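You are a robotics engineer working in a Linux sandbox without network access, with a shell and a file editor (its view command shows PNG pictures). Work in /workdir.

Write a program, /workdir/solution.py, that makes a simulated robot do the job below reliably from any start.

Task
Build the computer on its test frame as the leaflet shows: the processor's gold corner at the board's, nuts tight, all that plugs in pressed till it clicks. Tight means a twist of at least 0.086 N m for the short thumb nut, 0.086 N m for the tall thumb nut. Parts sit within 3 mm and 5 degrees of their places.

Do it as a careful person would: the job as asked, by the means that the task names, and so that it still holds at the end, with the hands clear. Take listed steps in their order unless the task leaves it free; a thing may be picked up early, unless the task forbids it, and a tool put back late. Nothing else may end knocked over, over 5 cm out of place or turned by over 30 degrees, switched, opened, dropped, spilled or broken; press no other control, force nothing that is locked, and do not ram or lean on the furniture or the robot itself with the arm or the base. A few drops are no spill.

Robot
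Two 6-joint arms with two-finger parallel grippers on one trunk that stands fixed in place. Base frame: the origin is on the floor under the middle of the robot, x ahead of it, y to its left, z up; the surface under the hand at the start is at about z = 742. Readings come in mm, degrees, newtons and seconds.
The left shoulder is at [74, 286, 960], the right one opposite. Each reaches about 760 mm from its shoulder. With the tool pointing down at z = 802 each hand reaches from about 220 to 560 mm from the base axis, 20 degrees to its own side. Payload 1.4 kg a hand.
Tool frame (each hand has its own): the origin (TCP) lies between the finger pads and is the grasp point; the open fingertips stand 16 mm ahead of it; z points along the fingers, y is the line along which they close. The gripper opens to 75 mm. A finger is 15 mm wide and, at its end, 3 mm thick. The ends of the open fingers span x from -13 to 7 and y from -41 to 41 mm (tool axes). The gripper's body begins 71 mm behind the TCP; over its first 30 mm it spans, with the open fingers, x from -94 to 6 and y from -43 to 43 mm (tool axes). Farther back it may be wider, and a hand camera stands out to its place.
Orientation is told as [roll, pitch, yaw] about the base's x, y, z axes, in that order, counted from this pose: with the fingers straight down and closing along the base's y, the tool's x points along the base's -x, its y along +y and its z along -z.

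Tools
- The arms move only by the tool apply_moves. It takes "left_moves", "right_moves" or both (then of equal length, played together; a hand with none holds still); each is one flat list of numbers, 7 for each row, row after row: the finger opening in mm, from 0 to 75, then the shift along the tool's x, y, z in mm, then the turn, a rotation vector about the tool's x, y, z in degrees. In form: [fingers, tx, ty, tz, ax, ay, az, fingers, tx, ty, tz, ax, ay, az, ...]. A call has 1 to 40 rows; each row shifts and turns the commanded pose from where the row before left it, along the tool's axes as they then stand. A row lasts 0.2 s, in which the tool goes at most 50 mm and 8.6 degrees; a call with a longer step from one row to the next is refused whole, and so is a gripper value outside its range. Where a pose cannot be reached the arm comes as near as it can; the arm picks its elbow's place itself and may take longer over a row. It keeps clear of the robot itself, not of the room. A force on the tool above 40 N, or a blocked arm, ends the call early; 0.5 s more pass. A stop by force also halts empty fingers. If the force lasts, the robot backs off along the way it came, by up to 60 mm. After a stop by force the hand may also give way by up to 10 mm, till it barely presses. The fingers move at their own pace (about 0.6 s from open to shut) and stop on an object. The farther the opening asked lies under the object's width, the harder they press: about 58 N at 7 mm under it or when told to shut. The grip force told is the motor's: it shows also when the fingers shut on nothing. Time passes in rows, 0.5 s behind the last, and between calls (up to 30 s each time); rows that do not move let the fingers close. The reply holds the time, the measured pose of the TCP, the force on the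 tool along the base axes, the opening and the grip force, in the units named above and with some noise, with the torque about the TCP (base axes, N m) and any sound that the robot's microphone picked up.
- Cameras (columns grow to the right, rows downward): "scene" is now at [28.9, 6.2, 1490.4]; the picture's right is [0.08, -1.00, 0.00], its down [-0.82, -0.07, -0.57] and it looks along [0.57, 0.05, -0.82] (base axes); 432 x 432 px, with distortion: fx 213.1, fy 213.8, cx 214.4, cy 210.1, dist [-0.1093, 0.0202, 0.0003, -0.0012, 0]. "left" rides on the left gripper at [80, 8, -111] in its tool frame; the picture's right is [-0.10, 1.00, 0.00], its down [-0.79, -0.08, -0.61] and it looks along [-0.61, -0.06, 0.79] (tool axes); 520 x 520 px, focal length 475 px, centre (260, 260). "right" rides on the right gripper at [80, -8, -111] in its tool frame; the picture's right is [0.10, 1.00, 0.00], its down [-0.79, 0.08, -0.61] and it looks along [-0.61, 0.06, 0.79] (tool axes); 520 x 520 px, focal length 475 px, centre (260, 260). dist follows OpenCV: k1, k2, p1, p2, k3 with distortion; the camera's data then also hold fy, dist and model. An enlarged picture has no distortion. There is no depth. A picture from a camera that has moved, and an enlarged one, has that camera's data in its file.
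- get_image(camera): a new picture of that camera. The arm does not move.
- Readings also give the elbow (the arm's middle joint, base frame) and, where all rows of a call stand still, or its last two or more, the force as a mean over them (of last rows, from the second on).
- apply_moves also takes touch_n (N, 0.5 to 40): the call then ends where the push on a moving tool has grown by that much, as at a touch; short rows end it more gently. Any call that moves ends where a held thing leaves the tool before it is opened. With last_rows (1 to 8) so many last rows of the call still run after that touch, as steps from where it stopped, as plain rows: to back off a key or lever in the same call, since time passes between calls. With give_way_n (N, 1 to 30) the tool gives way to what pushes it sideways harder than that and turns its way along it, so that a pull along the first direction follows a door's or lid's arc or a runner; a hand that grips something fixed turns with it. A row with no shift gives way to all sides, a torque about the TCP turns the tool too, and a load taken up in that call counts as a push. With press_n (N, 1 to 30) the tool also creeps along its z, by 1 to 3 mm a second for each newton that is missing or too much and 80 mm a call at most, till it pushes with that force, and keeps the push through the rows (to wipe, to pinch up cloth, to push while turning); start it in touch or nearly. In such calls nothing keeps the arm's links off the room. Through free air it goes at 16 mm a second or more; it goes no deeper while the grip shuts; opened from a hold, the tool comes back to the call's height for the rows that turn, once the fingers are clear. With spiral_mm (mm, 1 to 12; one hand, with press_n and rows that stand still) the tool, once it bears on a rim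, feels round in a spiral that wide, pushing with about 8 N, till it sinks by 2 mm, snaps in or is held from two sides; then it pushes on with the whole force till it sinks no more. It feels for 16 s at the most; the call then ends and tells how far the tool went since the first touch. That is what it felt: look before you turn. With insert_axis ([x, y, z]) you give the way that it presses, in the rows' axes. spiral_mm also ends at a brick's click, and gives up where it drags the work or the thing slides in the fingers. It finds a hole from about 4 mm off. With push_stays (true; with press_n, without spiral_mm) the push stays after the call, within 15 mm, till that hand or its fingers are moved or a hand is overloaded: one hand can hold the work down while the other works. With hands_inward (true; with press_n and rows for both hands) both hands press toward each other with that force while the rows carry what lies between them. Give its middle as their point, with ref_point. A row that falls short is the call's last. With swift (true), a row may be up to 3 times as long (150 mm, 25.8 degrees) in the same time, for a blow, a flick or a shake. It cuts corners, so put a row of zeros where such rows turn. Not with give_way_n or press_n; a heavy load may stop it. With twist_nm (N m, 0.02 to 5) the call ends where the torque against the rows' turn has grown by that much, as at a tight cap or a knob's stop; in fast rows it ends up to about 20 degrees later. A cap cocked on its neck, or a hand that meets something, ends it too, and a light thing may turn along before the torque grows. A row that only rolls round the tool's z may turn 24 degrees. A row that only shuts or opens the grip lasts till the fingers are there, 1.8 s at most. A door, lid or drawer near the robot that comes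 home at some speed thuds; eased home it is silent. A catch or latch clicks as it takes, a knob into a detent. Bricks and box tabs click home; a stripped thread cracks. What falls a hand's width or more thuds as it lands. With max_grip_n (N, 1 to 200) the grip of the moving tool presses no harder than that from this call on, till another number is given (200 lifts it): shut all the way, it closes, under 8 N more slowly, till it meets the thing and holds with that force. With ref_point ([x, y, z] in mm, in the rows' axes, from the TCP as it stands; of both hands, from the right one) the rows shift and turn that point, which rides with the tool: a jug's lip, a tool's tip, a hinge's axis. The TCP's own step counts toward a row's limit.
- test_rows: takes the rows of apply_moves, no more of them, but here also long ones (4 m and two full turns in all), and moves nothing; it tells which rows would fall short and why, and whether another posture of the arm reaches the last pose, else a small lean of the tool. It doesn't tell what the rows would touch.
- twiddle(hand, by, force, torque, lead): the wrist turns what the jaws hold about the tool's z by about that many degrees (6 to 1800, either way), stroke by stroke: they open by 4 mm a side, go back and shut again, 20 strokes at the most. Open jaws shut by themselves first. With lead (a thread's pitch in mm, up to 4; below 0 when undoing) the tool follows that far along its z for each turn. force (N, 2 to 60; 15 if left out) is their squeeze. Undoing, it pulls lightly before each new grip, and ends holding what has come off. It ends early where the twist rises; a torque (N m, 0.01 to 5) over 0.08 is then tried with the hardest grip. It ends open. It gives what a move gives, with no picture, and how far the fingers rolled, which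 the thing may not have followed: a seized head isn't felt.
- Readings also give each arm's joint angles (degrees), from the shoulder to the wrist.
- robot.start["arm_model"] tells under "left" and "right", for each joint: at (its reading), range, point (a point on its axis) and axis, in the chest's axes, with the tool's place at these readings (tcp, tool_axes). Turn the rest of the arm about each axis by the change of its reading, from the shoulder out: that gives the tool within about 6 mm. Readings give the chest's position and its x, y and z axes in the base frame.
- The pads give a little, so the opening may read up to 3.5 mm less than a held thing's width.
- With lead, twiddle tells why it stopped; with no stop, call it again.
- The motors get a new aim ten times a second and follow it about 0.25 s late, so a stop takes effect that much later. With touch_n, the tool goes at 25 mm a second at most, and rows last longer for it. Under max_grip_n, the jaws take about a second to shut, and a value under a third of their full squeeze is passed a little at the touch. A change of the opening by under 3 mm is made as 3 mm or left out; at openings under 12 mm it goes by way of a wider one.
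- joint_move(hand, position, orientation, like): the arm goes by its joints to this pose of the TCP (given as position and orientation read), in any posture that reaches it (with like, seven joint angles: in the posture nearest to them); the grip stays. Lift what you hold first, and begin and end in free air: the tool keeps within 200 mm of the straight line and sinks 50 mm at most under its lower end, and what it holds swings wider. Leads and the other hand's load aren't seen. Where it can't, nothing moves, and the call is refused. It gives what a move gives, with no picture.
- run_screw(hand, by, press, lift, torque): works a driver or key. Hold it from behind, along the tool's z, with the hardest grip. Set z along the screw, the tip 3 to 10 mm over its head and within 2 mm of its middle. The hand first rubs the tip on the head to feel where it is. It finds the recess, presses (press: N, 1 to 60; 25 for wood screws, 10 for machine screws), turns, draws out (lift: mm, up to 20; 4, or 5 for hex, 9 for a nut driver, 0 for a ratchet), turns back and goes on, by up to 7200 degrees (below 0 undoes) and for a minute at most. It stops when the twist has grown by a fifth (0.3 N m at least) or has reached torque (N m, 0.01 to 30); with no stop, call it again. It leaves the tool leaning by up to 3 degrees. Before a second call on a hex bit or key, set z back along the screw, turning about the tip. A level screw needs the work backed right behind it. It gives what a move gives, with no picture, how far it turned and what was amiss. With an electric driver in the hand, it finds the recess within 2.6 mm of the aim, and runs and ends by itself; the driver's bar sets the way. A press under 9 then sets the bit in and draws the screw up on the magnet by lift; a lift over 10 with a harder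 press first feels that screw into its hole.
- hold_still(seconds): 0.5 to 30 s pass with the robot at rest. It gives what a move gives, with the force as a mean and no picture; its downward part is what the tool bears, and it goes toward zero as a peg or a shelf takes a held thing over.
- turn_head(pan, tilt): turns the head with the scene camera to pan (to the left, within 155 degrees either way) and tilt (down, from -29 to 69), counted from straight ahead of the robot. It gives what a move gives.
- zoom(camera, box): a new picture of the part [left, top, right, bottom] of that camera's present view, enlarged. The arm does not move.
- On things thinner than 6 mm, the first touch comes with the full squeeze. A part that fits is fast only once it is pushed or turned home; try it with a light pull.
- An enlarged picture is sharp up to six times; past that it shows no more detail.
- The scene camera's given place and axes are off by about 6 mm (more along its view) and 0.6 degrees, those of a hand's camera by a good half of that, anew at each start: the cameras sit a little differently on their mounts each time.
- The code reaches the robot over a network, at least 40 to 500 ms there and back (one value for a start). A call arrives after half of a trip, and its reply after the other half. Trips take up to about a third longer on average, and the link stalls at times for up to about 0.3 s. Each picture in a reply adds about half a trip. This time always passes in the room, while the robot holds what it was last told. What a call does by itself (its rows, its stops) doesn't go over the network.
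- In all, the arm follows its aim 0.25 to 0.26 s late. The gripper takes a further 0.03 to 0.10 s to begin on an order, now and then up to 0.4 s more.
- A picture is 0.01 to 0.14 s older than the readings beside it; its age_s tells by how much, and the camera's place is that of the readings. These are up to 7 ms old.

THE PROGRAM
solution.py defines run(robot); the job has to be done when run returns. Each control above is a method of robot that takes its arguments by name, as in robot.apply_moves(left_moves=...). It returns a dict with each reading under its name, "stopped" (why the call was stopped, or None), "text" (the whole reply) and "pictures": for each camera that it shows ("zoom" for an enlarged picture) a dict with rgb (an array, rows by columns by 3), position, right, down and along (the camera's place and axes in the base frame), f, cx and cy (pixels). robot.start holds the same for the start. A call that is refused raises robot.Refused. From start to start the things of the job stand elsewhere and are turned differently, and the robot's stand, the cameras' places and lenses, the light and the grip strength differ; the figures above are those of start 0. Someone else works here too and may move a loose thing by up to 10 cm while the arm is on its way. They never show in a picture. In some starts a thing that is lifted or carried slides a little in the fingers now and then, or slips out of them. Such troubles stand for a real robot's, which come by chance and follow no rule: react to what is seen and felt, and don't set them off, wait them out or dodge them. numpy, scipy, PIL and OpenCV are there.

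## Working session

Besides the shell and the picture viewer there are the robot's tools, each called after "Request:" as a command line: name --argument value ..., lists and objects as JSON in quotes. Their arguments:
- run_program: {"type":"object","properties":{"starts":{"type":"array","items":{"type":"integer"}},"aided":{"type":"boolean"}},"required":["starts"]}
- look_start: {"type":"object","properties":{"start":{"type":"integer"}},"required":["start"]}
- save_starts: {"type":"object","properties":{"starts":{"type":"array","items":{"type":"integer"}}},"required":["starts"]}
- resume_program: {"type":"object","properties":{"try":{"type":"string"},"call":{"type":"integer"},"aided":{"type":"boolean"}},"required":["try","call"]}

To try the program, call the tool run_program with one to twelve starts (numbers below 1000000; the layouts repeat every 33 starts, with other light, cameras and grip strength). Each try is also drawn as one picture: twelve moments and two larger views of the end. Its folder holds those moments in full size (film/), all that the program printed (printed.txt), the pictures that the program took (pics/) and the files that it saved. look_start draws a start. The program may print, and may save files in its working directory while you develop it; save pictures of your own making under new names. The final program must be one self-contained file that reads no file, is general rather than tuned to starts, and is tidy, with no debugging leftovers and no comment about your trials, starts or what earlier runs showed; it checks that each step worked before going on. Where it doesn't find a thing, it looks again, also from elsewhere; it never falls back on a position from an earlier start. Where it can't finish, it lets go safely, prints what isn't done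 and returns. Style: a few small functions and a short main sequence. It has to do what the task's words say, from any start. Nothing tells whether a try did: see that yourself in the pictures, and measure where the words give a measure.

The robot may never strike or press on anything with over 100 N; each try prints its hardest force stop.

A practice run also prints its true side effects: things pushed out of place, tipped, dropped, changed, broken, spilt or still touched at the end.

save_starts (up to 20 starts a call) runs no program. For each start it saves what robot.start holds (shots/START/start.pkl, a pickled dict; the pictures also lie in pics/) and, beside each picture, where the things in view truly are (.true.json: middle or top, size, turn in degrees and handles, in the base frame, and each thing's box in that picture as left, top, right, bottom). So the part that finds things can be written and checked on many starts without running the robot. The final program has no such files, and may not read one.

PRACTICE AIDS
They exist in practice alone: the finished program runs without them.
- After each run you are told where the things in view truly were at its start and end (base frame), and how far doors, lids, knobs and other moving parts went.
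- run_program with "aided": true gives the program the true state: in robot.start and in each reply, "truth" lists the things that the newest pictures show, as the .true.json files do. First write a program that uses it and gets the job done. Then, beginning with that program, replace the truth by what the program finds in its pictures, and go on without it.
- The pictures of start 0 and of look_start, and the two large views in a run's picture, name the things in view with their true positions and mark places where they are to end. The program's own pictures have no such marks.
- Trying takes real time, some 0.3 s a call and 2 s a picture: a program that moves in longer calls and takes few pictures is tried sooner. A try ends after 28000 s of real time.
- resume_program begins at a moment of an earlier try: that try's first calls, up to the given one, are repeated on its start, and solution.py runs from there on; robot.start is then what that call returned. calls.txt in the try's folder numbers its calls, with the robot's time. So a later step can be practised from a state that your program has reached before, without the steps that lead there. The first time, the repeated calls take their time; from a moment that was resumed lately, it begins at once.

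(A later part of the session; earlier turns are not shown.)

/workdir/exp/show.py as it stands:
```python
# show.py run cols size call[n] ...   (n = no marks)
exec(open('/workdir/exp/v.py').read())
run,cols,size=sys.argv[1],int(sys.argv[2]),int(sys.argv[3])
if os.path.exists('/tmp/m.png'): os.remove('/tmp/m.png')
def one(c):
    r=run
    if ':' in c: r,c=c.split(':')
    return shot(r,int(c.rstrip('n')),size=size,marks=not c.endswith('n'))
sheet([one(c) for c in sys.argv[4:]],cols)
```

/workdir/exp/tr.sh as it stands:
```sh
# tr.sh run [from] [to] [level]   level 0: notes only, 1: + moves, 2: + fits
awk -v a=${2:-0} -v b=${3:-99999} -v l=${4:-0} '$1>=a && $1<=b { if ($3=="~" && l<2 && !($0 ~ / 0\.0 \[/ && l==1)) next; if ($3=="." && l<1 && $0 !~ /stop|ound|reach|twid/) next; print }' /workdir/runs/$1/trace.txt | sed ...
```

Request:
run_program --starts '[35,51,34,33,42,52,47,46]' --aided true

```text
start 35: the program ran to its end; ended at 2888 s after 1266 calls; force stops 0; side effects: none; picture: runs/034_start35/film.png
truly, at the start (base frame, mm): test frame middle [429.0, 19.0, 758.0], turned 83.0 degrees; main board middle [428.0, 312.0, 779.0], turned -91.0 degrees; processor middle [197.0, 261.0, 758.0], turned -1.0 degrees; finned cooler middle [207.0, -175.0, 765.0], turned -46.0 degrees; power supply middle [390.0, -354.0, 788.0], turned -90.0 degrees; short thumb nut middle [223.0, 408.0, 756.0], turned -171.0 degrees; tall thumb nut middle [304.0, 390.0, 769.0], turned -91.0 degrees; memory module middle [375.0, -192.0, 766.0], turned -90.0 degrees; solid state drive middle [520.0, -193.0, 798.0], turned -90.0 degrees; aerial middle [535.0, -298.0, 802.0], turned -90.0 degrees; short thumb nut middle [189.0, 316.0, 756.0], turned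 -89.0 degrees; tall thumb nut middle [305.0, 309.0, 755.0], turned -177.0 degrees; memory module middle [375.0, -234.0, 766.0], turned -90.0 degrees; solid state drive middle [520.0, -238.0, 798.0], turned -90.0 degrees; graphics card middle [375.0, -281.0, 782.0], turned -90.0 degrees; cooler fan middle [188.0, -359.0, 754.0], turned -103.0 degrees
truly, at the end (base frame, mm): test frame middle [385.0, 11.0, 758.0], turned 84.0 degrees; main board middle [375.0, -29.0, 779.0], turned 84.0 degrees; finned cooler middle [388.0, -18.0, 789.0], turned -96.0 degrees; power supply middle [393.0, 137.0, 790.0], turned 84.0 degrees; short thumb nut middle [294.0, -95.0, 774.0], turned 40.0 degrees; tall thumb nut middle [344.0, -13.0, 795.0], turned 107.0 degrees; memory module middle [383.0, -76.0, 783.0], turned -96.0 degrees; solid state drive middle [346.0, 92.0, 800.0], turned -96.0 degrees; aerial middle [271.0, -123.0, 816.0], turned -110.0 degrees; tall thumb nut middle [433.0, -22.0, 795.0], turned 70.0 degrees; memory module middle [395.0, 42.0, 783.0], turned -96.0 degrees; solid state drive middle [430.0, 83.0, 800.0], turned -96.0 degrees; aerial middle [300.0, 163.0, 816.0], turned -21.0 degrees; graphics card middle [375.0, -113.0, 799.0], turned 84.0 degrees; cooler fan middle [388.0, -18.0, 807.0], turned -96.0 degrees; wireless card middle [333.0, -46.0, 779.0], turned 84.0 degrees
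2 a pose was out of reach

start 51: the program ran to its end; ended at 2289 s after 1110 calls; force stops 0; side effects: none; picture: runs/034_start51/film.png
truly, at the start (base frame, mm): test frame middle [419.0, -38.0, 758.0], turned -90.0 degrees; main board middle [473.0, 238.0, 779.0], turned -92.0 degrees; processor middle [241.0, 190.0, 758.0], turned -2.0 degrees; finned cooler middle [216.0, -233.0, 765.0], turned 93.0 degrees; power supply middle [388.0, -394.0, 788.0], turned -90.0 degrees; short thumb nut middle [236.0, 370.0, 750.0], turned 91.0 degrees; tall thumb nut middle [341.0, 364.0, 748.0], turned -143.0 degrees; memory module middle [372.0, -233.0, 766.0], turned -90.0 degrees; solid state drive middle [517.0, -232.0, 798.0], turned -90.0 degrees; aerial middle [533.0, -337.0, 802.0], turned -90.0 degrees; tall thumb nut middle [331.0, 278.0, 755.0], turned 88.0 degrees; memory module middle [372.0, -275.0, 766.0], turned -90.0 degrees; solid state drive middle [517.0, -277.0, 798.0], turned -90.0 degrees; aerial middle [533.0, -392.0, 802.0], turned -90.0 degrees; graphics card middle [372.0, -322.0, 782.0], turned -90.0 degrees; cooler fan middle [214.0, -350.0, 755.0], turned 161.0 degrees
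truly, at the end (base frame, mm): test frame middle [363.0, -47.0, 758.0], turned -91.0 degrees; main board middle [368.0, -6.0, 779.0], turned -91.0 degrees; finned cooler middle [357.0, -18.0, 789.0], turned 89.0 degrees; power supply middle [366.0, -173.0, 790.0], turned -91.0 degrees; memory module middle [357.0, 40.0, 783.0], turned -91.0 degrees; solid state drive middle [409.0, -124.0, 800.0], turned -91.0 degrees; aerial middle [465.0, 97.0, 816.0], turned -32.0 degrees; tall thumb nut middle [401.0, -19.0, 795.0], turned -112.0 degrees; memory module middle [355.0, -78.0, 783.0], turned -91.0 degrees; solid state drive middle [325.0, -123.0, 800.0], turned -91.0 degrees; aerial middle [461.0, -190.0, 816.0], turned -30.0 degrees; graphics card middle [361.0, 78.0, 799.0], turned -91.0 degrees; cooler fan middle [357.0, -18.0, 807.0], turned 89.0 degrees; wireless card middle [408.0, 15.0, 779.0], turned -90.0 degrees; beeper middle [409.0, -53.0, 774.0], turned -20.0 degrees; boot stick middle [265.0, -146.0, 775.0], turned -90.0 degrees

start 34: the program ran to its end; ended at 2014 s after 1040 calls; force stops 0; side effects: none; picture: runs/034_start34/film.png
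truly, at the start (base frame, mm): test frame middle [458.0, -1.0, 758.0], turned 3.0 degrees; main board middle [510.0, 252.0, 779.0], turned -90.0 degrees; processor middle [280.0, 197.0, 758.0], turned 0.0 degrees; finned cooler middle [271.0, -232.0, 765.0], turned -63.0 degrees; power supply middle [468.0, -351.0, 788.0], turned -82.0 degrees; short thumb nut middle [265.0, 296.0, 755.0], turned -83.0 degrees; tall thumb nut middle [391.0, 364.0, 752.0], turned 154.0 degrees; memory module middle [432.0, -193.0, 766.0], turned -82.0 degrees; solid state drive middle [576.0, -174.0, 798.0], turned -82.0 degrees; aerial middle [604.0, -276.0, 802.0], turned -82.0 degrees; short thumb nut middle [297.0, 253.0, 755.0], turned -104.0 degrees; tall thumb nut middle [360.0, 242.0, 754.0], turned -149.0 degrees; memory module middle [437.0, -235.0, 766.0], turned -82.0 degrees; solid state drive middle [582.0, -219.0, 798.0], turned -82.0 degrees; aerial middle [612.0, -331.0, 802.0], turned -82.0 degrees; graphics card middle [444.0, -282.0, 782.0], turned -82.0 degrees
truly, at the end (base frame, mm): test frame middle [384.0, -40.0, 758.0], turned 6.0 degrees; main board middle [344.0, -39.0, 779.0], turned 6.0 degrees; finned cooler middle [356.0, -49.0, 789.0], turned 6.0 degrees; power supply middle [509.0, -23.0, 790.0], turned 6.0 degrees; short thumb nut middle [262.0, 29.0, 774.0], turned 76.0 degrees; tall thumb nut middle [361.0, -95.0, 795.0], turned 132.0 degrees; memory module middle [299.0, -56.0, 783.0], turned 6.0 degrees; solid state drive middle [455.0, 15.0, 800.0], turned 6.0 degrees; aerial middle [230.0, 46.0, 816.0], turned 80.0 degrees; tall thumb nut middle [353.0, -5.0, 795.0], turned -152.0 degrees; memory module middle [417.0, -44.0, 783.0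], turned 6.0 degrees; solid state drive middle [464.0, -69.0, 800.0], turned 5.0 degrees; aerial middle [516.0, 74.0, 816.0], turned -84.0 degrees; graphics card middle [261.0, -55.0, 799.0], turned 6.0 degrees; cooler fan middle [356.0, -49.0, 807.0], turned 6.0 degrees; boot stick middle [493.0, -126.0, 775.0], turned 5.0 degrees

start 33: the program ran to its end; ended at 2231 s after 1155 calls; force stops 0; side effects: none; picture: runs/034_start33/film.png
truly, at the start (base frame, mm): test frame middle [434.0, 8.0, 758.0], turned -88.0 degrees; main board middle [531.0, 303.0, 779.0], turned -87.0 degrees; processor middle [304.0, 235.0, 758.0], turned 3.0 degrees; finned cooler middle [246.0, 104.0, 759.0], turned -43.0 degrees; power supply middle [370.0, -347.0, 788.0], turned -89.0 degrees; short thumb nut middle [274.0, 402.0, 752.0], turned 74.0 degrees; tall thumb nut middle [427.0, 414.0, 752.0], turned 89.0 degrees; memory module middle [434.0, -189.0, 766.0], turned -91.0 degrees; solid state drive middle [579.0, -192.0, 798.0], turned -91.0 degrees; aerial middle [592.0, -298.0, 802.0], turned -91.0 degrees; short thumb nut middle [274.0, 283.0, 755.0], turned -42.0 degrees; tall thumb nut middle [386.0, 284.0, 754.0], turned -167.0 degrees; memory module middle [433.0, -231.0, 766.0], turned -91.0 degrees; solid state drive middle [578.0, -237.0, 798.0], turned -91.0 degrees; aerial middle [591.0, -353.0, 802.0], turned -91.0 degrees; graphics card middle [432.0, -278.0, 782.0], turned -91.0 degrees
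truly, at the end (base frame, mm): test frame middle [416.0, 21.0, 758.0], turned -87.0 degrees; main board middle [418.0, 61.0, 779.0], turned -87.0 degrees; finned cooler middle [407.0, 49.0, 789.0], turned -87.0 degrees; power supply middle [427.0, -105.0, 790.0], turned -87.0 degrees; memory module middle [404.0, 107.0, 783.0], turned -87.0 degrees; solid state drive middle [467.0, -52.0, 800.0], turned -87.0 degrees; aerial middle [509.0, 171.0, 816.0], turned 35.0 degrees; tall thumb nut middle [452.0, 51.0, 795.0], turned 4.0 degrees; memory module middle [410.0, -11.0, 783.0], turned -87.0 degrees; solid state drive middle [383.0, -57.0, 800.0], turned -87.0 degrees; aerial middle [523.0, -116.0, 816.0], turned -57.0 degrees; graphics card middle [406.0, 145.0, 799.0], turned -87.0 degrees; cooler fan middle [407.0, 49.0, 807.0], turned -87.0 degrees; wireless card middle [457.0, 85.0, 779.0], turned -87.0 degrees; beeper middle [463.0, 17.0, 774.0], turned 158.0 degrees; boot stick middle [324.0, -84.0, 775.0], turned -87.0 degrees

start 42: the program ran to its end; ended at 2471 s after 1269 calls; force stops 0; side effects: none; picture: runs/034_start42/film.png
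truly, at the start (base frame, mm): test frame middle [512.0, 2.0, 758.0], turned -92.0 degrees; main board middle [618.0, 293.0, 779.0], turned -91.0 degrees; processor middle [386.0, 244.0, 758.0], turned -1.0 degrees; finned cooler middle [358.0, -304.0, 765.0], turned -140.0 degrees; power supply middle [540.0, -354.0, 788.0], turned -90.0 degrees; tall thumb nut middle [404.0, 419.0, 748.0], turned -124.0 degrees; memory module middle [525.0, -192.0, 766.0], turned -90.0 degrees; solid state drive middle [670.0, -193.0, 798.0], turned -90.0 degrees; aerial middle [685.0, -298.0, 802.0], turned -90.0 degrees; tall thumb nut middle [500.0, 341.0, 755.0], turned -146.0 degrees; memory module middle [525.0, -234.0, 766.0], turned -90.0 degrees; solid state drive middle [670.0, -238.0, 798.0], turned -90.0 degrees; aerial middle [685.0, -353.0, 802.0], turned -90.0 degrees; graphics card middle [525.0, -281.0, 782.0], turned -90.0 degrees; cooler fan middle [339.0, -110.0, 749.0], turned -107.0 degrees; boot stick middle [494.0, 241.0, 773.0], turned -91.0 degrees
truly, at the end (base frame, mm): test frame middle [425.0, 32.0, 758.0], turned -91.0 degrees; main board middle [430.0, 73.0, 779.0], turned -91.0 degrees; finned cooler middle [417.0, 61.0, 789.0], turned -91.0 degrees; power supply middle [427.0, -94.0, 790.0], turned -91.0 degrees; tall thumb nut middle [373.0, 62.0, 795.0], turned 134.0 degrees; memory module middle [419.0, 119.0, 783.0], turned -91.0 degrees; solid state drive middle [471.0, -44.0, 800.0], turned -90.0 degrees; aerial middle [527.0, 176.0, 816.0], turned 76.0 degrees; tall thumb nut middle [463.0, 60.0, 795.0], turned -28.0 degrees; memory module middle [417.0, 1.0, 783.0], turned -91.0 degrees; solid state drive middle [387.0, -43.0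, 800.0], turned -91.0 degrees; aerial middle [523.0, -111.0, 816.0], turned -17.0 degrees; graphics card middle [423.0, 158.0, 799.0], turned -91.0 degrees; cooler fan middle [417.0, 61.0, 807.0], turned 179.0 degrees; beeper middle [471.0, 26.0, 774.0], turned 15.0 degrees; boot stick middle [326.0, -67.0, 775.0], turned 89.0 degrees

start 52: the program ran to its end; ended at 2476 s after 1136 calls; force stops 0; side effects: none; picture: runs/034_start52/film.png
truly, at the start (base frame, mm): test frame middle [543.0, -94.0, 758.0], turned 88.0 degrees; main board middle [576.0, 203.0, 779.0], turned -88.0 degrees; processor middle [348.0, 141.0, 758.0], turned 2.0 degrees; finned cooler middle [312.0, -289.0, 765.0], turned -26.0 degrees; power supply middle [490.0, -454.0, 788.0], turned -90.0 degrees; short thumb nut middle [338.0, 300.0, 752.0], turned 88.0 degrees; tall thumb nut middle [435.0, 314.0, 751.0], turned 153.0 degrees; memory module middle [475.0, -292.0, 766.0], turned -90.0 degrees; solid state drive middle [620.0, -293.0, 798.0], turned -90.0 degrees; aerial middle [635.0, -398.0, 802.0], turned -90.0 degrees; short thumb nut middle [320.0, 60.0, 750.0], turned 122.0 degrees; tall thumb nut middle [451.0, 224.0, 769.0], turned -88.0 degrees; memory module middle [475.0, -334.0, 766.0], turned -90.0 degrees; solid state drive middle [620.0, -338.0, 798.0], turned -90.0 degrees; aerial middle [635.0, -453.0, 802.0], turned -90.0 degrees; graphics card middle [475.0, -381.0, 782.0], turned -90.0 degrees
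truly, at the end (base frame, mm): test frame middle [384.0, -73.0, 758.0], turned 87.0 degrees; main board middle [377.0, -113.0, 779.0], turned 87.0 degrees; finned cooler middle [389.0, -101.0, 789.0], turned 87.0 degrees; power supply middle [386.0, 53.0, 790.0], turned -93.0 degrees; short thumb nut middle [298.0, -183.0, 774.0], turned 44.0 degrees; memory module middle [387.0, -159.0, 783.0], turned -93.0 degrees; solid state drive middle [342.0, 6.0, 800.0], turned -93.0 degrees; aerial middle [276.0, -212.0, 816.0], turned -138.0 degrees; tall thumb nut middle [345.0, -99.0, 795.0], turned 100.0 degrees; memory module middle [393.0, -42.0, 783.0], turned -93.0 degrees; solid state drive middle [426.0, 1.0, 800.0], turned -94.0 degrees; aerial middle [292.0, 74.0, 816.0], turned 11.0 degrees; graphics card middle [381.0, -198.0, 799.0], turned 87.0 degrees; cooler fan middle [389.0, -101.0, 807.0], turned -93.0 degrees; wireless card middle [336.0, -133.0, 779.0], turned -93.0 degrees; beeper middle [338.0, -65.0, 774.0], turned 117.0 degrees

start 47: the program ran to its end; ended at 2665 s after 1376 calls; force stops 0; side effects: none; picture: runs/034_start47/film.png
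truly, at the start (base frame, mm): test frame middle [528.0, -42.0, 758.0], turned -180.0 degrees; main board middle [584.0, 281.0, 779.0], turned -86.0 degrees; processor middle [358.0, 211.0, 758.0], turned 4.0 degrees; finned cooler middle [387.0, -238.0, 765.0], turned 0.0 degrees; power supply middle [540.0, -354.0, 788.0], turned -90.0 degrees; short thumb nut middle [325.0, 360.0, 756.0], turned -52.0 degrees; tall thumb nut middle [455.0, 348.0, 769.0], turned -86.0 degrees; memory module middle [525.0, -192.0, 766.0], turned -90.0 degrees; solid state drive middle [670.0, -193.0, 798.0], turned -90.0 degrees; aerial middle [685.0, -298.0, 802.0], turned -90.0 degrees; short thumb nut middle [336.0, 315.0, 756.0], turned 162.0 degrees; tall thumb nut middle [467.0, 259.0, 755.0], turned 142.0 degrees; memory module middle [525.0, -234.0, 766.0], turned -90.0 degrees; solid state drive middle [670.0, -238.0, 798.0], turned -90.0 degrees; aerial middle [685.0, -353.0, 802.0], turned -90.0 degrees; graphics card middle [525.0, -281.0, 782.0], turned -90.0 degrees
truly, at the end (base frame, mm): test frame middle [465.0, 43.0, 758.0], turned 177.0 degrees; main board middle [504.0, 37.0, 779.0], turned 177.0 degrees; finned cooler middle [492.0, 50.0, 789.0], turned -3.0 degrees; power supply middle [338.0, 43.0, 790.0], turned -2.0 degrees; tall thumb nut middle [490.0, 5.0, 795.0], turned 134.0 degrees; memory module middle [551.0, 47.0, 783.0], turned -3.0 degrees; solid state drive middle [387.0, 0.0, 800.0], turned -3.0 degrees; aerial middle [605.0, -63.0, 816.0], turned -18.0 degrees; short thumb nut middle [463.0, 115.0, 774.0], turned -8.0 degrees; tall thumb nut middle [495.0, 94.0, 795.0], turned -3.0 degrees; memory module middle [433.0, 52.0, 783.0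], turned -3.0 degrees; solid state drive middle [390.0, 83.0, 800.0], turned -3.0 degrees; aerial middle [318.0, -50.0, 816.0], turned 13.0 degrees; graphics card middle [589.0, 41.0, 799.0], turned 177.0 degrees; cooler fan middle [492.0, 50.0, 807.0], turned 88.0 degrees; boot stick middle [369.0, 145.0, 775.0], turned -2.0 degrees

start 46: the program ran to its end; ended at 2253 s after 1078 calls; force stops 0; side effects: none; picture: runs/034_start46/film.png
truly, at the start (base frame, mm): test frame middle [431.0, -15.0, 758.0], turned 2.0 degrees; main board middle [510.0, 252.0, 779.0], turned -90.0 degrees; processor middle [280.0, 197.0, 758.0], turned 0.0 degrees; finned cooler middle [269.0, -246.0, 765.0], turned -94.0 degrees; power supply middle [440.0, -404.0, 788.0], turned -90.0 degrees; short thumb nut middle [224.0, 353.0, 750.0], turned -101.0 degrees; tall thumb nut middle [373.0, 377.0, 748.0], turned 111.0 degrees; memory module middle [425.0, -242.0, 766.0], turned -90.0 degrees; solid state drive middle [570.0, -243.0, 798.0], turned -90.0 degrees; short thumb nut middle [234.0, 231.0, 750.0], turned 49.0 degrees; tall thumb nut middle [374.0, 268.0, 755.0], turned 86.0 degrees; memory module middle [425.0, -284.0, 766.0], turned -90.0 degrees; solid state drive middle [570.0, -288.0, 798.0], turned -90.0 degrees; graphics card middle [425.0, -331.0, 782.0], turned -90.0 degrees; cooler fan middle [446.0, -184.0, 749.0], turned 72.0 degrees; beeper middle [237.0, 63.0, 748.0], turned 62.0 degrees
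truly, at the end (base frame, mm): test frame middle [396.0, -30.0, 758.0], turned 5.0 degrees; main board middle [355.0, -28.0, 779.0], turned 5.0 degrees; finned cooler middle [368.0, -39.0, 789.0], turned -175.0 degrees; power supply middle [520.0, -14.0, 790.0], turned 5.0 degrees; tall thumb nut middle [371.0, -83.0, 795.0], turned 164.0 degrees; memory module middle [310.0, -44.0, 783.0], turned 5.0 degrees; solid state drive middle [467.0, 24.0, 800.0], turned 4.0 degrees; aerial middle [243.0, 57.0, 816.0], turned -114.0 degrees; short thumb nut middle [407.0, -101.0, 774.0], turned 160.0 degrees; tall thumb nut middle [364.0, 6.0, 795.0], turned 7.0 degrees; memory module middle [427.0, -33.0, 783.0], turned 5.0 degrees; solid state drive middle [475.0, -60.0, 800.0], turned 5.0 degrees; aerial middle [528.0, 82.0, 816.0], turned -85.0 degrees; graphics card middle [271.0, -43.0, 799.0], turned 5.0 degrees; cooler fan middle [368.0, -39.0, 807.0], turned -175.0 degrees; orange box middle [420.0, 497.0, 758.0], turned -90.0 degrees
```

```bash
cd /workdir; python exp/sum.py 034_start35 034_start51 034_start34 034_start33 034_start42 034_start52 034_start47 034_start46; W=260 bash exp/tr.sh 034_start35 200 380 0 | grep -v -E "stroke|off|pecked|watcher" | head -40
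```

```text
034_start35 start | 0:main@58 l the main board has slipped out@73 r. | 1:sn@125 llr. | 2:sn@260 lr the short thumb nut has slippe@280 l MISS@313 REACH@337 REACH@371 REACH@389 | 3:proc@406 ll. | 4:beep@459 lr...<snap> | 5:wire@521 l.<snap> | 6:coin@550 l....<snap> | 7:memo@602 r.<snap> | 8:memo@633 r.<snap> | 9:finn@663 r. | 10:tn@699 l. | 11:tn@793 l.... | 12:cool@903 r the cooler fan has slipped out@928 rr.<snap> | 13:grap@1007 rl.<snap> | 14:powe@1057 r... | 15:soli@1102 r.<snap> | 16:soli@1132 r.<snap> | 17:boot@1160 l..<snap> | 18:aeri@1193 r.<snap> | 19:aeri@1226 r..<snap> | 20:chec@1261 | 20:end@1266 

034_start51 start MISS@44 | 0:main@87 l. | 1:sn@115 l. | 2:sn@206 lr.. | 3:proc@378 l. | 4:beep@410 rl.<snap> | 5:wire@471 l.<snap> | 6:coin@499 l.<snap> | 7:memo@530 r.<snap> | 8:memo@561 r.<snap> | 9:finn@592 r. | 10:tn@627 r. | 11:tn@724 lr.. | 12:cool@833 rr.<snap> | 13:grap@891 r.<snap> | 14:powe@924 r. | 15:soli@961 r.<snap> | 16:soli@987 r.<snap> | 17:boot@1015 l.<snap> | 18:aeri@1041 r..<snap> | 19:aeri@1075 r.<snap> | 20:chec@1105 | 20:end@1110 

034_start34 start | 0:main@59 l. | 1:sn@88 ll... | 2:sn@213 lr.. | 3:proc@323 l. | 4:beep@351 lr.<snap> | 5:wire@403 l.<snap> | 6:coin@432 l.<snap> | 7:memo@460 r.<snap> | 8:memo@494 r.<snap> | 9:finn@524 r. | 10:tn@558 lr.. | 11:tn@670 l. | 12:cool@764 r.<snap> | 13:grap@800 r.<snap> | 14:powe@833 r. | 15:soli@873 r.<snap> | 16:soli@903 r...<snap> | 17:boot@941 r.<snap> | 18:aeri@973 r.<snap> | 19:aeri@1002 r..<snap> | 20:chec@1035 | 20:end@1040 

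034_start33 start | 0:main@54 l. | 1:sn@83 lr...... | 2:sn@212 ll. | 3:proc@330 l. | 4:beep@360 lr..<snap> | 5:wire@423 l.<snap> | 6:coin@452 l... the coin cell has turned in th@499 l.<snap> | 7:memo@520 r.<snap> | 8:memo@552 r.<snap> | 9:finn@582 l. | 10:tn@616 l....... | 11:tn@735 lr. | 12:cool@841 r.<snap> | 13:grap@876 r.<snap> | 14:powe@910 r. | 15:soli@949 r.<snap> | 16:soli@981 r.<snap> | 17:boot@1014 l.<snap> | 18:aeri@1045 rrl.<snap> | 19:aeri@1119 r.<snap> | 20:chec@1150 | 20:end@1155 

034_start42 start | 0:main@131 l. | 1:sn@163 ll. | 2:sn@280 l... REACH@370 | 3:proc@432 l..... | 4:beep@477 lr.<snap> | 5:wire@532 l.<snap> | 6:coin@561 l.<snap> | 7:memo@590 r.<snap> | 8:memo@622 r.<snap> | 9:finn@654 r. | 10:tn@690 lr. REACH@789 | 11:tn@850 l... | 12:cool@949 r..<snap> | 13:grap@987 r.<snap> | 14:powe@1019 r. | 15:soli@1058 r.<snap> | 16:soli@1092 r.<snap> | 17:boot@1122 l.<snap> | 18:aeri@1154 rrl.<snap> | 19:aeri@1228 r.<snap> | 20:chec@1264 | 20:end@1269 

034_start52 start | 0:main@113 l.. | 1:sn@148 lr.. | 2:sn@260 lr... | 3:proc@380 l. | 4:beep@409 lr.....<snap> | 5:wire@479 l.<snap> | 6:coin@509 l.<snap> | 7:memo@538 r.<snap> | 8:memo@569 r.<snap> | 9:finn@599 r. | 10:tn@633 l. | 11:tn@725 lr..... | 12:cool@849 r.<snap> | 13:grap@884 rl.<snap> | 14:powe@936 r. | 15:soli@976 r.<snap> | 16:soli@1005 r.<snap> | 17:boot@1036 l.<snap> | 18:aeri@1066 r.<snap> | 19:aeri@1095 r..<snap> | 20:chec@1131 | 20:end@1136 

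034_start47 start | 0:main@87 l. | 1:sn@119 lr. | 2:sn@277 lr. | 3:proc@385 l. | 4:beep@414 lr......... NOGO@501 r.......<snap> | 5:wire@556 l.<snap> | 6:coin@586 l....<snap> | 7:memo@656 r the memory module has slipped @670 r.<snap> | 8:memo@725 r..<snap> | 9:finn@758 r.. | 10:tn@799 l. | 11:tn@910 lr.... | 12:cool@1036 r...<snap> | 13:grap@1080 rllr.<snap> | 14:powe@1177 r. | 15:soli@1215 r.<snap> | 16:soli@1245 r.<snap> | 17:boot@1275 l.<snap> | 18:aeri@1306 r.<snap> | 19:aeri@1339 r.<snap> | 20:chec@1371 | 20:end@1376 

034_start46 start | 0:main@105 l. | 1:sn@136 ll. | 2:sn@251 ll. | 3:proc@371 l.. | 4:beep@403 rl<snap>. | 5:wire@456 l.<snap> | 6:coin@485 l.<snap> | 7:memo@516 r.<snap> | 8:memo@547 r.<snap> | 9:finn@577 r. | 10:tn@610 l... | 11:tn@710 l. | 12:cool@805 r..<snap> | 13:grap@842 r..<snap> | 14:powe@877 r. | 15:soli@915 r.<snap> | 16:soli@946 r.<snap> | 17:boot@977 r.<snap> | 18:aeri@1010 r..<snap> | 19:aeri@1044 r<snap>. | 20:chec@1073 | 20:end@1078 

206 t477 seated [0.1 -0.1 3.9 0.2 0.3 2.1]
206 t477 tighten 2.57 right 30 29 14.0
253 t614  r n3 p[304.5 -90.2 795] F[-1.6 -1.3 0.7] g14.6 stopped in row 2 (right hand): the torque grew by the amount asked; the commanded pose is now the measured one
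257 t621  r n3 p[304.5 -90.7 792.5] F[-2.3 -1.5 1.4] g14.6 stopped in row 2 (right hand): the torque grew by the amount asked; the commanded pose is now the measured one
260 t627 STEP 2 short thumb nut
260 t627 STATE 2
268 t648 way [('left', (10), array([13.2, 7.6, 1.8]), 30), ('right', (16), array([-5.6, -3.2, 28.9]), 111)] 14.21 [465.1 15.8 763.9]
280 t687  l n4 p[201.2 316.6 809.9] F[1.1 0 -0.7] g0.0 stopped in row 4 (left hand): the held thing left the tool; the commanded pose is now the measured one
280 t687 TROUBLE the short thumb nut has slipped out of the hand
302 t718 way [('left', (16), array([14.9, 8.6, 13.5]), 30)] 15.42 [382 293 756.2]
313 t749 TROUBLE the fingers missed the short thumb nut
335 t781 shove 4.57 25
337 t810  l n19 p[194.4 315.2 836] F[-3.4 1 2.9] g39.4 left hand out of reach, approached as far as the arm can: row 19 (row 19: the arm would meet the robot's body; short by 12.0 mm and 0.0 degrees)
337 t810 TROUBLE a pose was out of reach
368 t879 shove 4.56 25
371 t910  l n22 p[189.2 311.7 862.3] F[0 1.4 2.9] g39.4 left hand out of reach, approached as far as the arm can: row 21 (row 21: the arm would meet the robot's body; short by 13.0 mm and 0.0 degrees)
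371 t910 TROUBLE a pose was out of reach
```

```bash
cd /workdir; W=260 bash exp/tr.sh 034_start35 372 392 1 | grep -v " ~ " | tail -5; echo; W=260 bash exp/tr.sh 034_start42 340 372 1 | grep -E "tighten|reach|TROU"; W=200 bash exp/tr.sh 034_start42 366 371 1;  W=260 bash exp/tr.sh 034_start42 740 790 1 | grep -E "tighten|reach|TROU"; W=200 bash exp/tr.sh 034_start42 785 790 1; echo; W=150 bash exp/tr.sh 034_start51 28 45 1; echo;  W=150 bash exp/tr.sh 034_start33 452 500 0; python exp/show.py 034_start35 3 440 275 277 310 312 034_start33:487 034_start33:499
```

```text
389 t953 TROUBLE a pose was out of reach
389 t953 FAILED 2 a pose was out of reach
390 t954  l n1 p[186 314.2 862.1] F[-0.5 0.4 2] g39.4
391 t955  r n1 p[148 -521.6 1000.6] F[-0.5 0.3 -0.4] g75.1
392 t956  l n3 p[183.9 314.2 914] F[0.8 0.7 -1.3] g39.4

370 t767  l n16 p[348.1 36.4 792.6] F[-0.5 0.9 0.3] g30.0 left hand out of reach, approached as far as the arm can: row 1 (row 1: the arm can't take that pose from this posture; short by 0.0 mm and 3.0 degrees)
370 t767 TROUBLE a pose was out of reach
366 t759  l n1 p[344.2 34.2 793] F[-1.1 1.4 -0.2] g29.6
367 t760  l n1 p[344.4 33.7 793] F[-1.8 3.3 0] g14.1
368 t762  l n3 p[344.4 33.8 793] F[2.7 -2.4 1.5] g13.7
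369 t765  l n13 p[347.2 36.6 792.3] F[-7.3 6.4 2.9] g14.1
369 t765 stroke True False [-1.3 -1 -1.4 -0.1 0.7 2.3] 14.1
370 t767  l n16 p[348.1 36.4 792.6] F[-0.5 0.9 0.3] g30.0 left hand out of reach, approached as far as the arm can: row 1 (row 1: the arm can't take that pose from this posture; short by 0.0 mm and 3.
370 t767 TROUBLE a pose was out of reach
371 t768  l n1 p[348.1 36.4 792.6] F[0.1 -0.4 -0.6] g30.0
744 t1421 tighten 2.69 left 30 29 14.0
789 t1540  l n16 p[459.2 69.9 825.3] F[0.2 -0.1 -0.7] g30.0 left hand out of reach, approached as far as the arm can: row 1 (row 1: the arm can't take that pose from this posture; short by 0.0 mm and 3.0 degrees)
789 t1540 TROUBLE a pose was out of reach
785 t1533  l n16 p[456.3 66.7 825.5] F[-10.6 7.6 -0.4] g29.6
786 t1534  l n1 p[456 65.7 825.8] F[1.4 -0.5 1] g14.1
787 t1535  l n3 p[454.9 65.2 826] F[8.1 -5.3 3] g13.7
788 t1539  l n13 p[459.2 71.3 824.7] F[-10.1 4.4 3.4] g14.1
788 t1539 stroke True False [0.4 1.4 -1.3 0.1 0.1 2.5] 14.1
789 t1540  l n16 p[459.2 69.9 825.3] F[0.2 -0.1 -0.7] g30.0 left hand out of reach, approached as far as the arm can: row 1 (row 1: the arm can't take that pose from this posture; short by 0.0 mm and 
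789 t1540 TROUBLE a pose was out of reach
790 t1541  l n1 p[459.2 69.9 825.3] F[0.5 0.3 0.3] g30.0

28 t107  r n25 p[149.1 -521 996.6] F[0.2 0.7 -1.4] g74.9
29 t108  l n1 p[148.6 522 998.9] F[-0.5 -0.3 -0.5] g21.4
30 t114  l n24 p[352.6 66.1 819.7] F[0.6 0.3 1.2] g21.4
32 t115  l n2 p[352.1 69.7 792.9] F[-2.6 2.9 0.8] g21.4
34 t116  l n2 p[351.5 68.4 772.7] F[-1 3.5 -0.3] g21.4
35 t118  r n1 p[148.5 -521.2 996.7] F[0.1 0.2 -1] g23.8
36 t126  r n36 p[526 -177.4 821.5] F[0.5 0.2 0] g23.8
38 t128  r n2 p[524.2 -176.5 792.6] F[2.5 0.1 1] g23.8
40 t129  r n2 p[523 -176.3 779.3] F[-4 -1.8 5.9] g23.8
41 t130  r n1 p[523.9 -177.3 780.3] F[10.8 6.1 3.7] g24.1
42 t131  r n1 p[523.5 -177.4 779.3] F[-6.4 -2.8 4.4] g24.1
43 t132  l n1 p[352.2 69.2 772] F[1.1 -1.3 1] g8.6
44 t133  r n1 p[525 -176.9 777.4] F[-0.2 0.1 4.3] g5.6
44 t133 TROUBLE the fingers missed the frame
45 t134  l n1 p[351.7 68.7 772] F[-0.5 0.6 1.2] g20.5

452 t922 STEP 6 coin cell
452 t922 STATE 6
452 t922 way [('left', (3.2), array([0 , 0 , 29.3]), 0)] 1.06 [338.4 78.3 764]
460 t938 grasp off [-0.7 -0.5 -0.9 -0.1 0.1 -0.1]
465 t951 watcher 2.96 [-218.5 -254.2 175.2]
469 t957 off [1.3 -0.9 24.6 -0.8 -1.3 0.6]
472 t960 off [-2.4 0.2 10.4 -0.2 5.4 0]
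473 t963 pecked [0.6 -0.5 6 -0.2 -0.4 -0.2] [0 0]
475 t963 off [1.6 -0.5 6.7 0 -0.5 -0]
476 t966 pecked [-2.4 -0.6 2.5 -0.3 0.3 -0.1] [-0.4 0.2]
478 t966 off [-2.1 0.1 2.7 0.1 0.1 -0.4]
479 t968 pressed 6 [-0.5 -1.6 -2.6] [1.2 -1.9 5.2]
480 t970 pressed 11 [-1.1 -1.8 -3.1] [-3 0.9 9.3]
481 t971 pressed 16 [-1.3 -1.7 -3.6] [-2.2 0.7 14.2]
482 t972 pressed 21 [-1.6 -1.9 -3.9] [1.8 -1.5 20]
483 t974 pressed 26 [-2.2 -1.6 -4.5] [0.4 -1.7 22.9]
484 t975 pressed 31 [-4 -0.3 -5.7] [0.8 -1.6 27.2]
487 t977 off [-2.9 0.3 0 0.7 6.1 -0.4]
488 t980 pecked [-2.1 -0.5 2.5 -0.2 0.2 -0.1] [0.6 0.4]
490 t980 off [-2.8 -0.9 3 -0.6 5.1 -0]
491 t983 pressed 6 [-0.3 -0.5 -3] [-0.2 0.1 3.9]
492 t984 pressed 11 [-0.6 -0.5 -3.4] [-0.8 1.1 9.6]
493 t985 pressed 16 [-0.5 -0.2 -3.9] [0.7 -1.5 15.2]
494 t987 pressed 21 [-1.7 -1 -4.1] [-3.4 2.7 19.5]
495 t988 pressed 26 [-1.3 0.1 -4.5] [0.7 -0.4 24]
496 t990 pressed 31 [-2 1.3 -5.7] [-3.4 1.2 24.9]
499 t991 off [-2.4 -0.8 0 -1.1 6.2 -0.5]
499 t991 TROUBLE the coin cell has turned in the fingers
```

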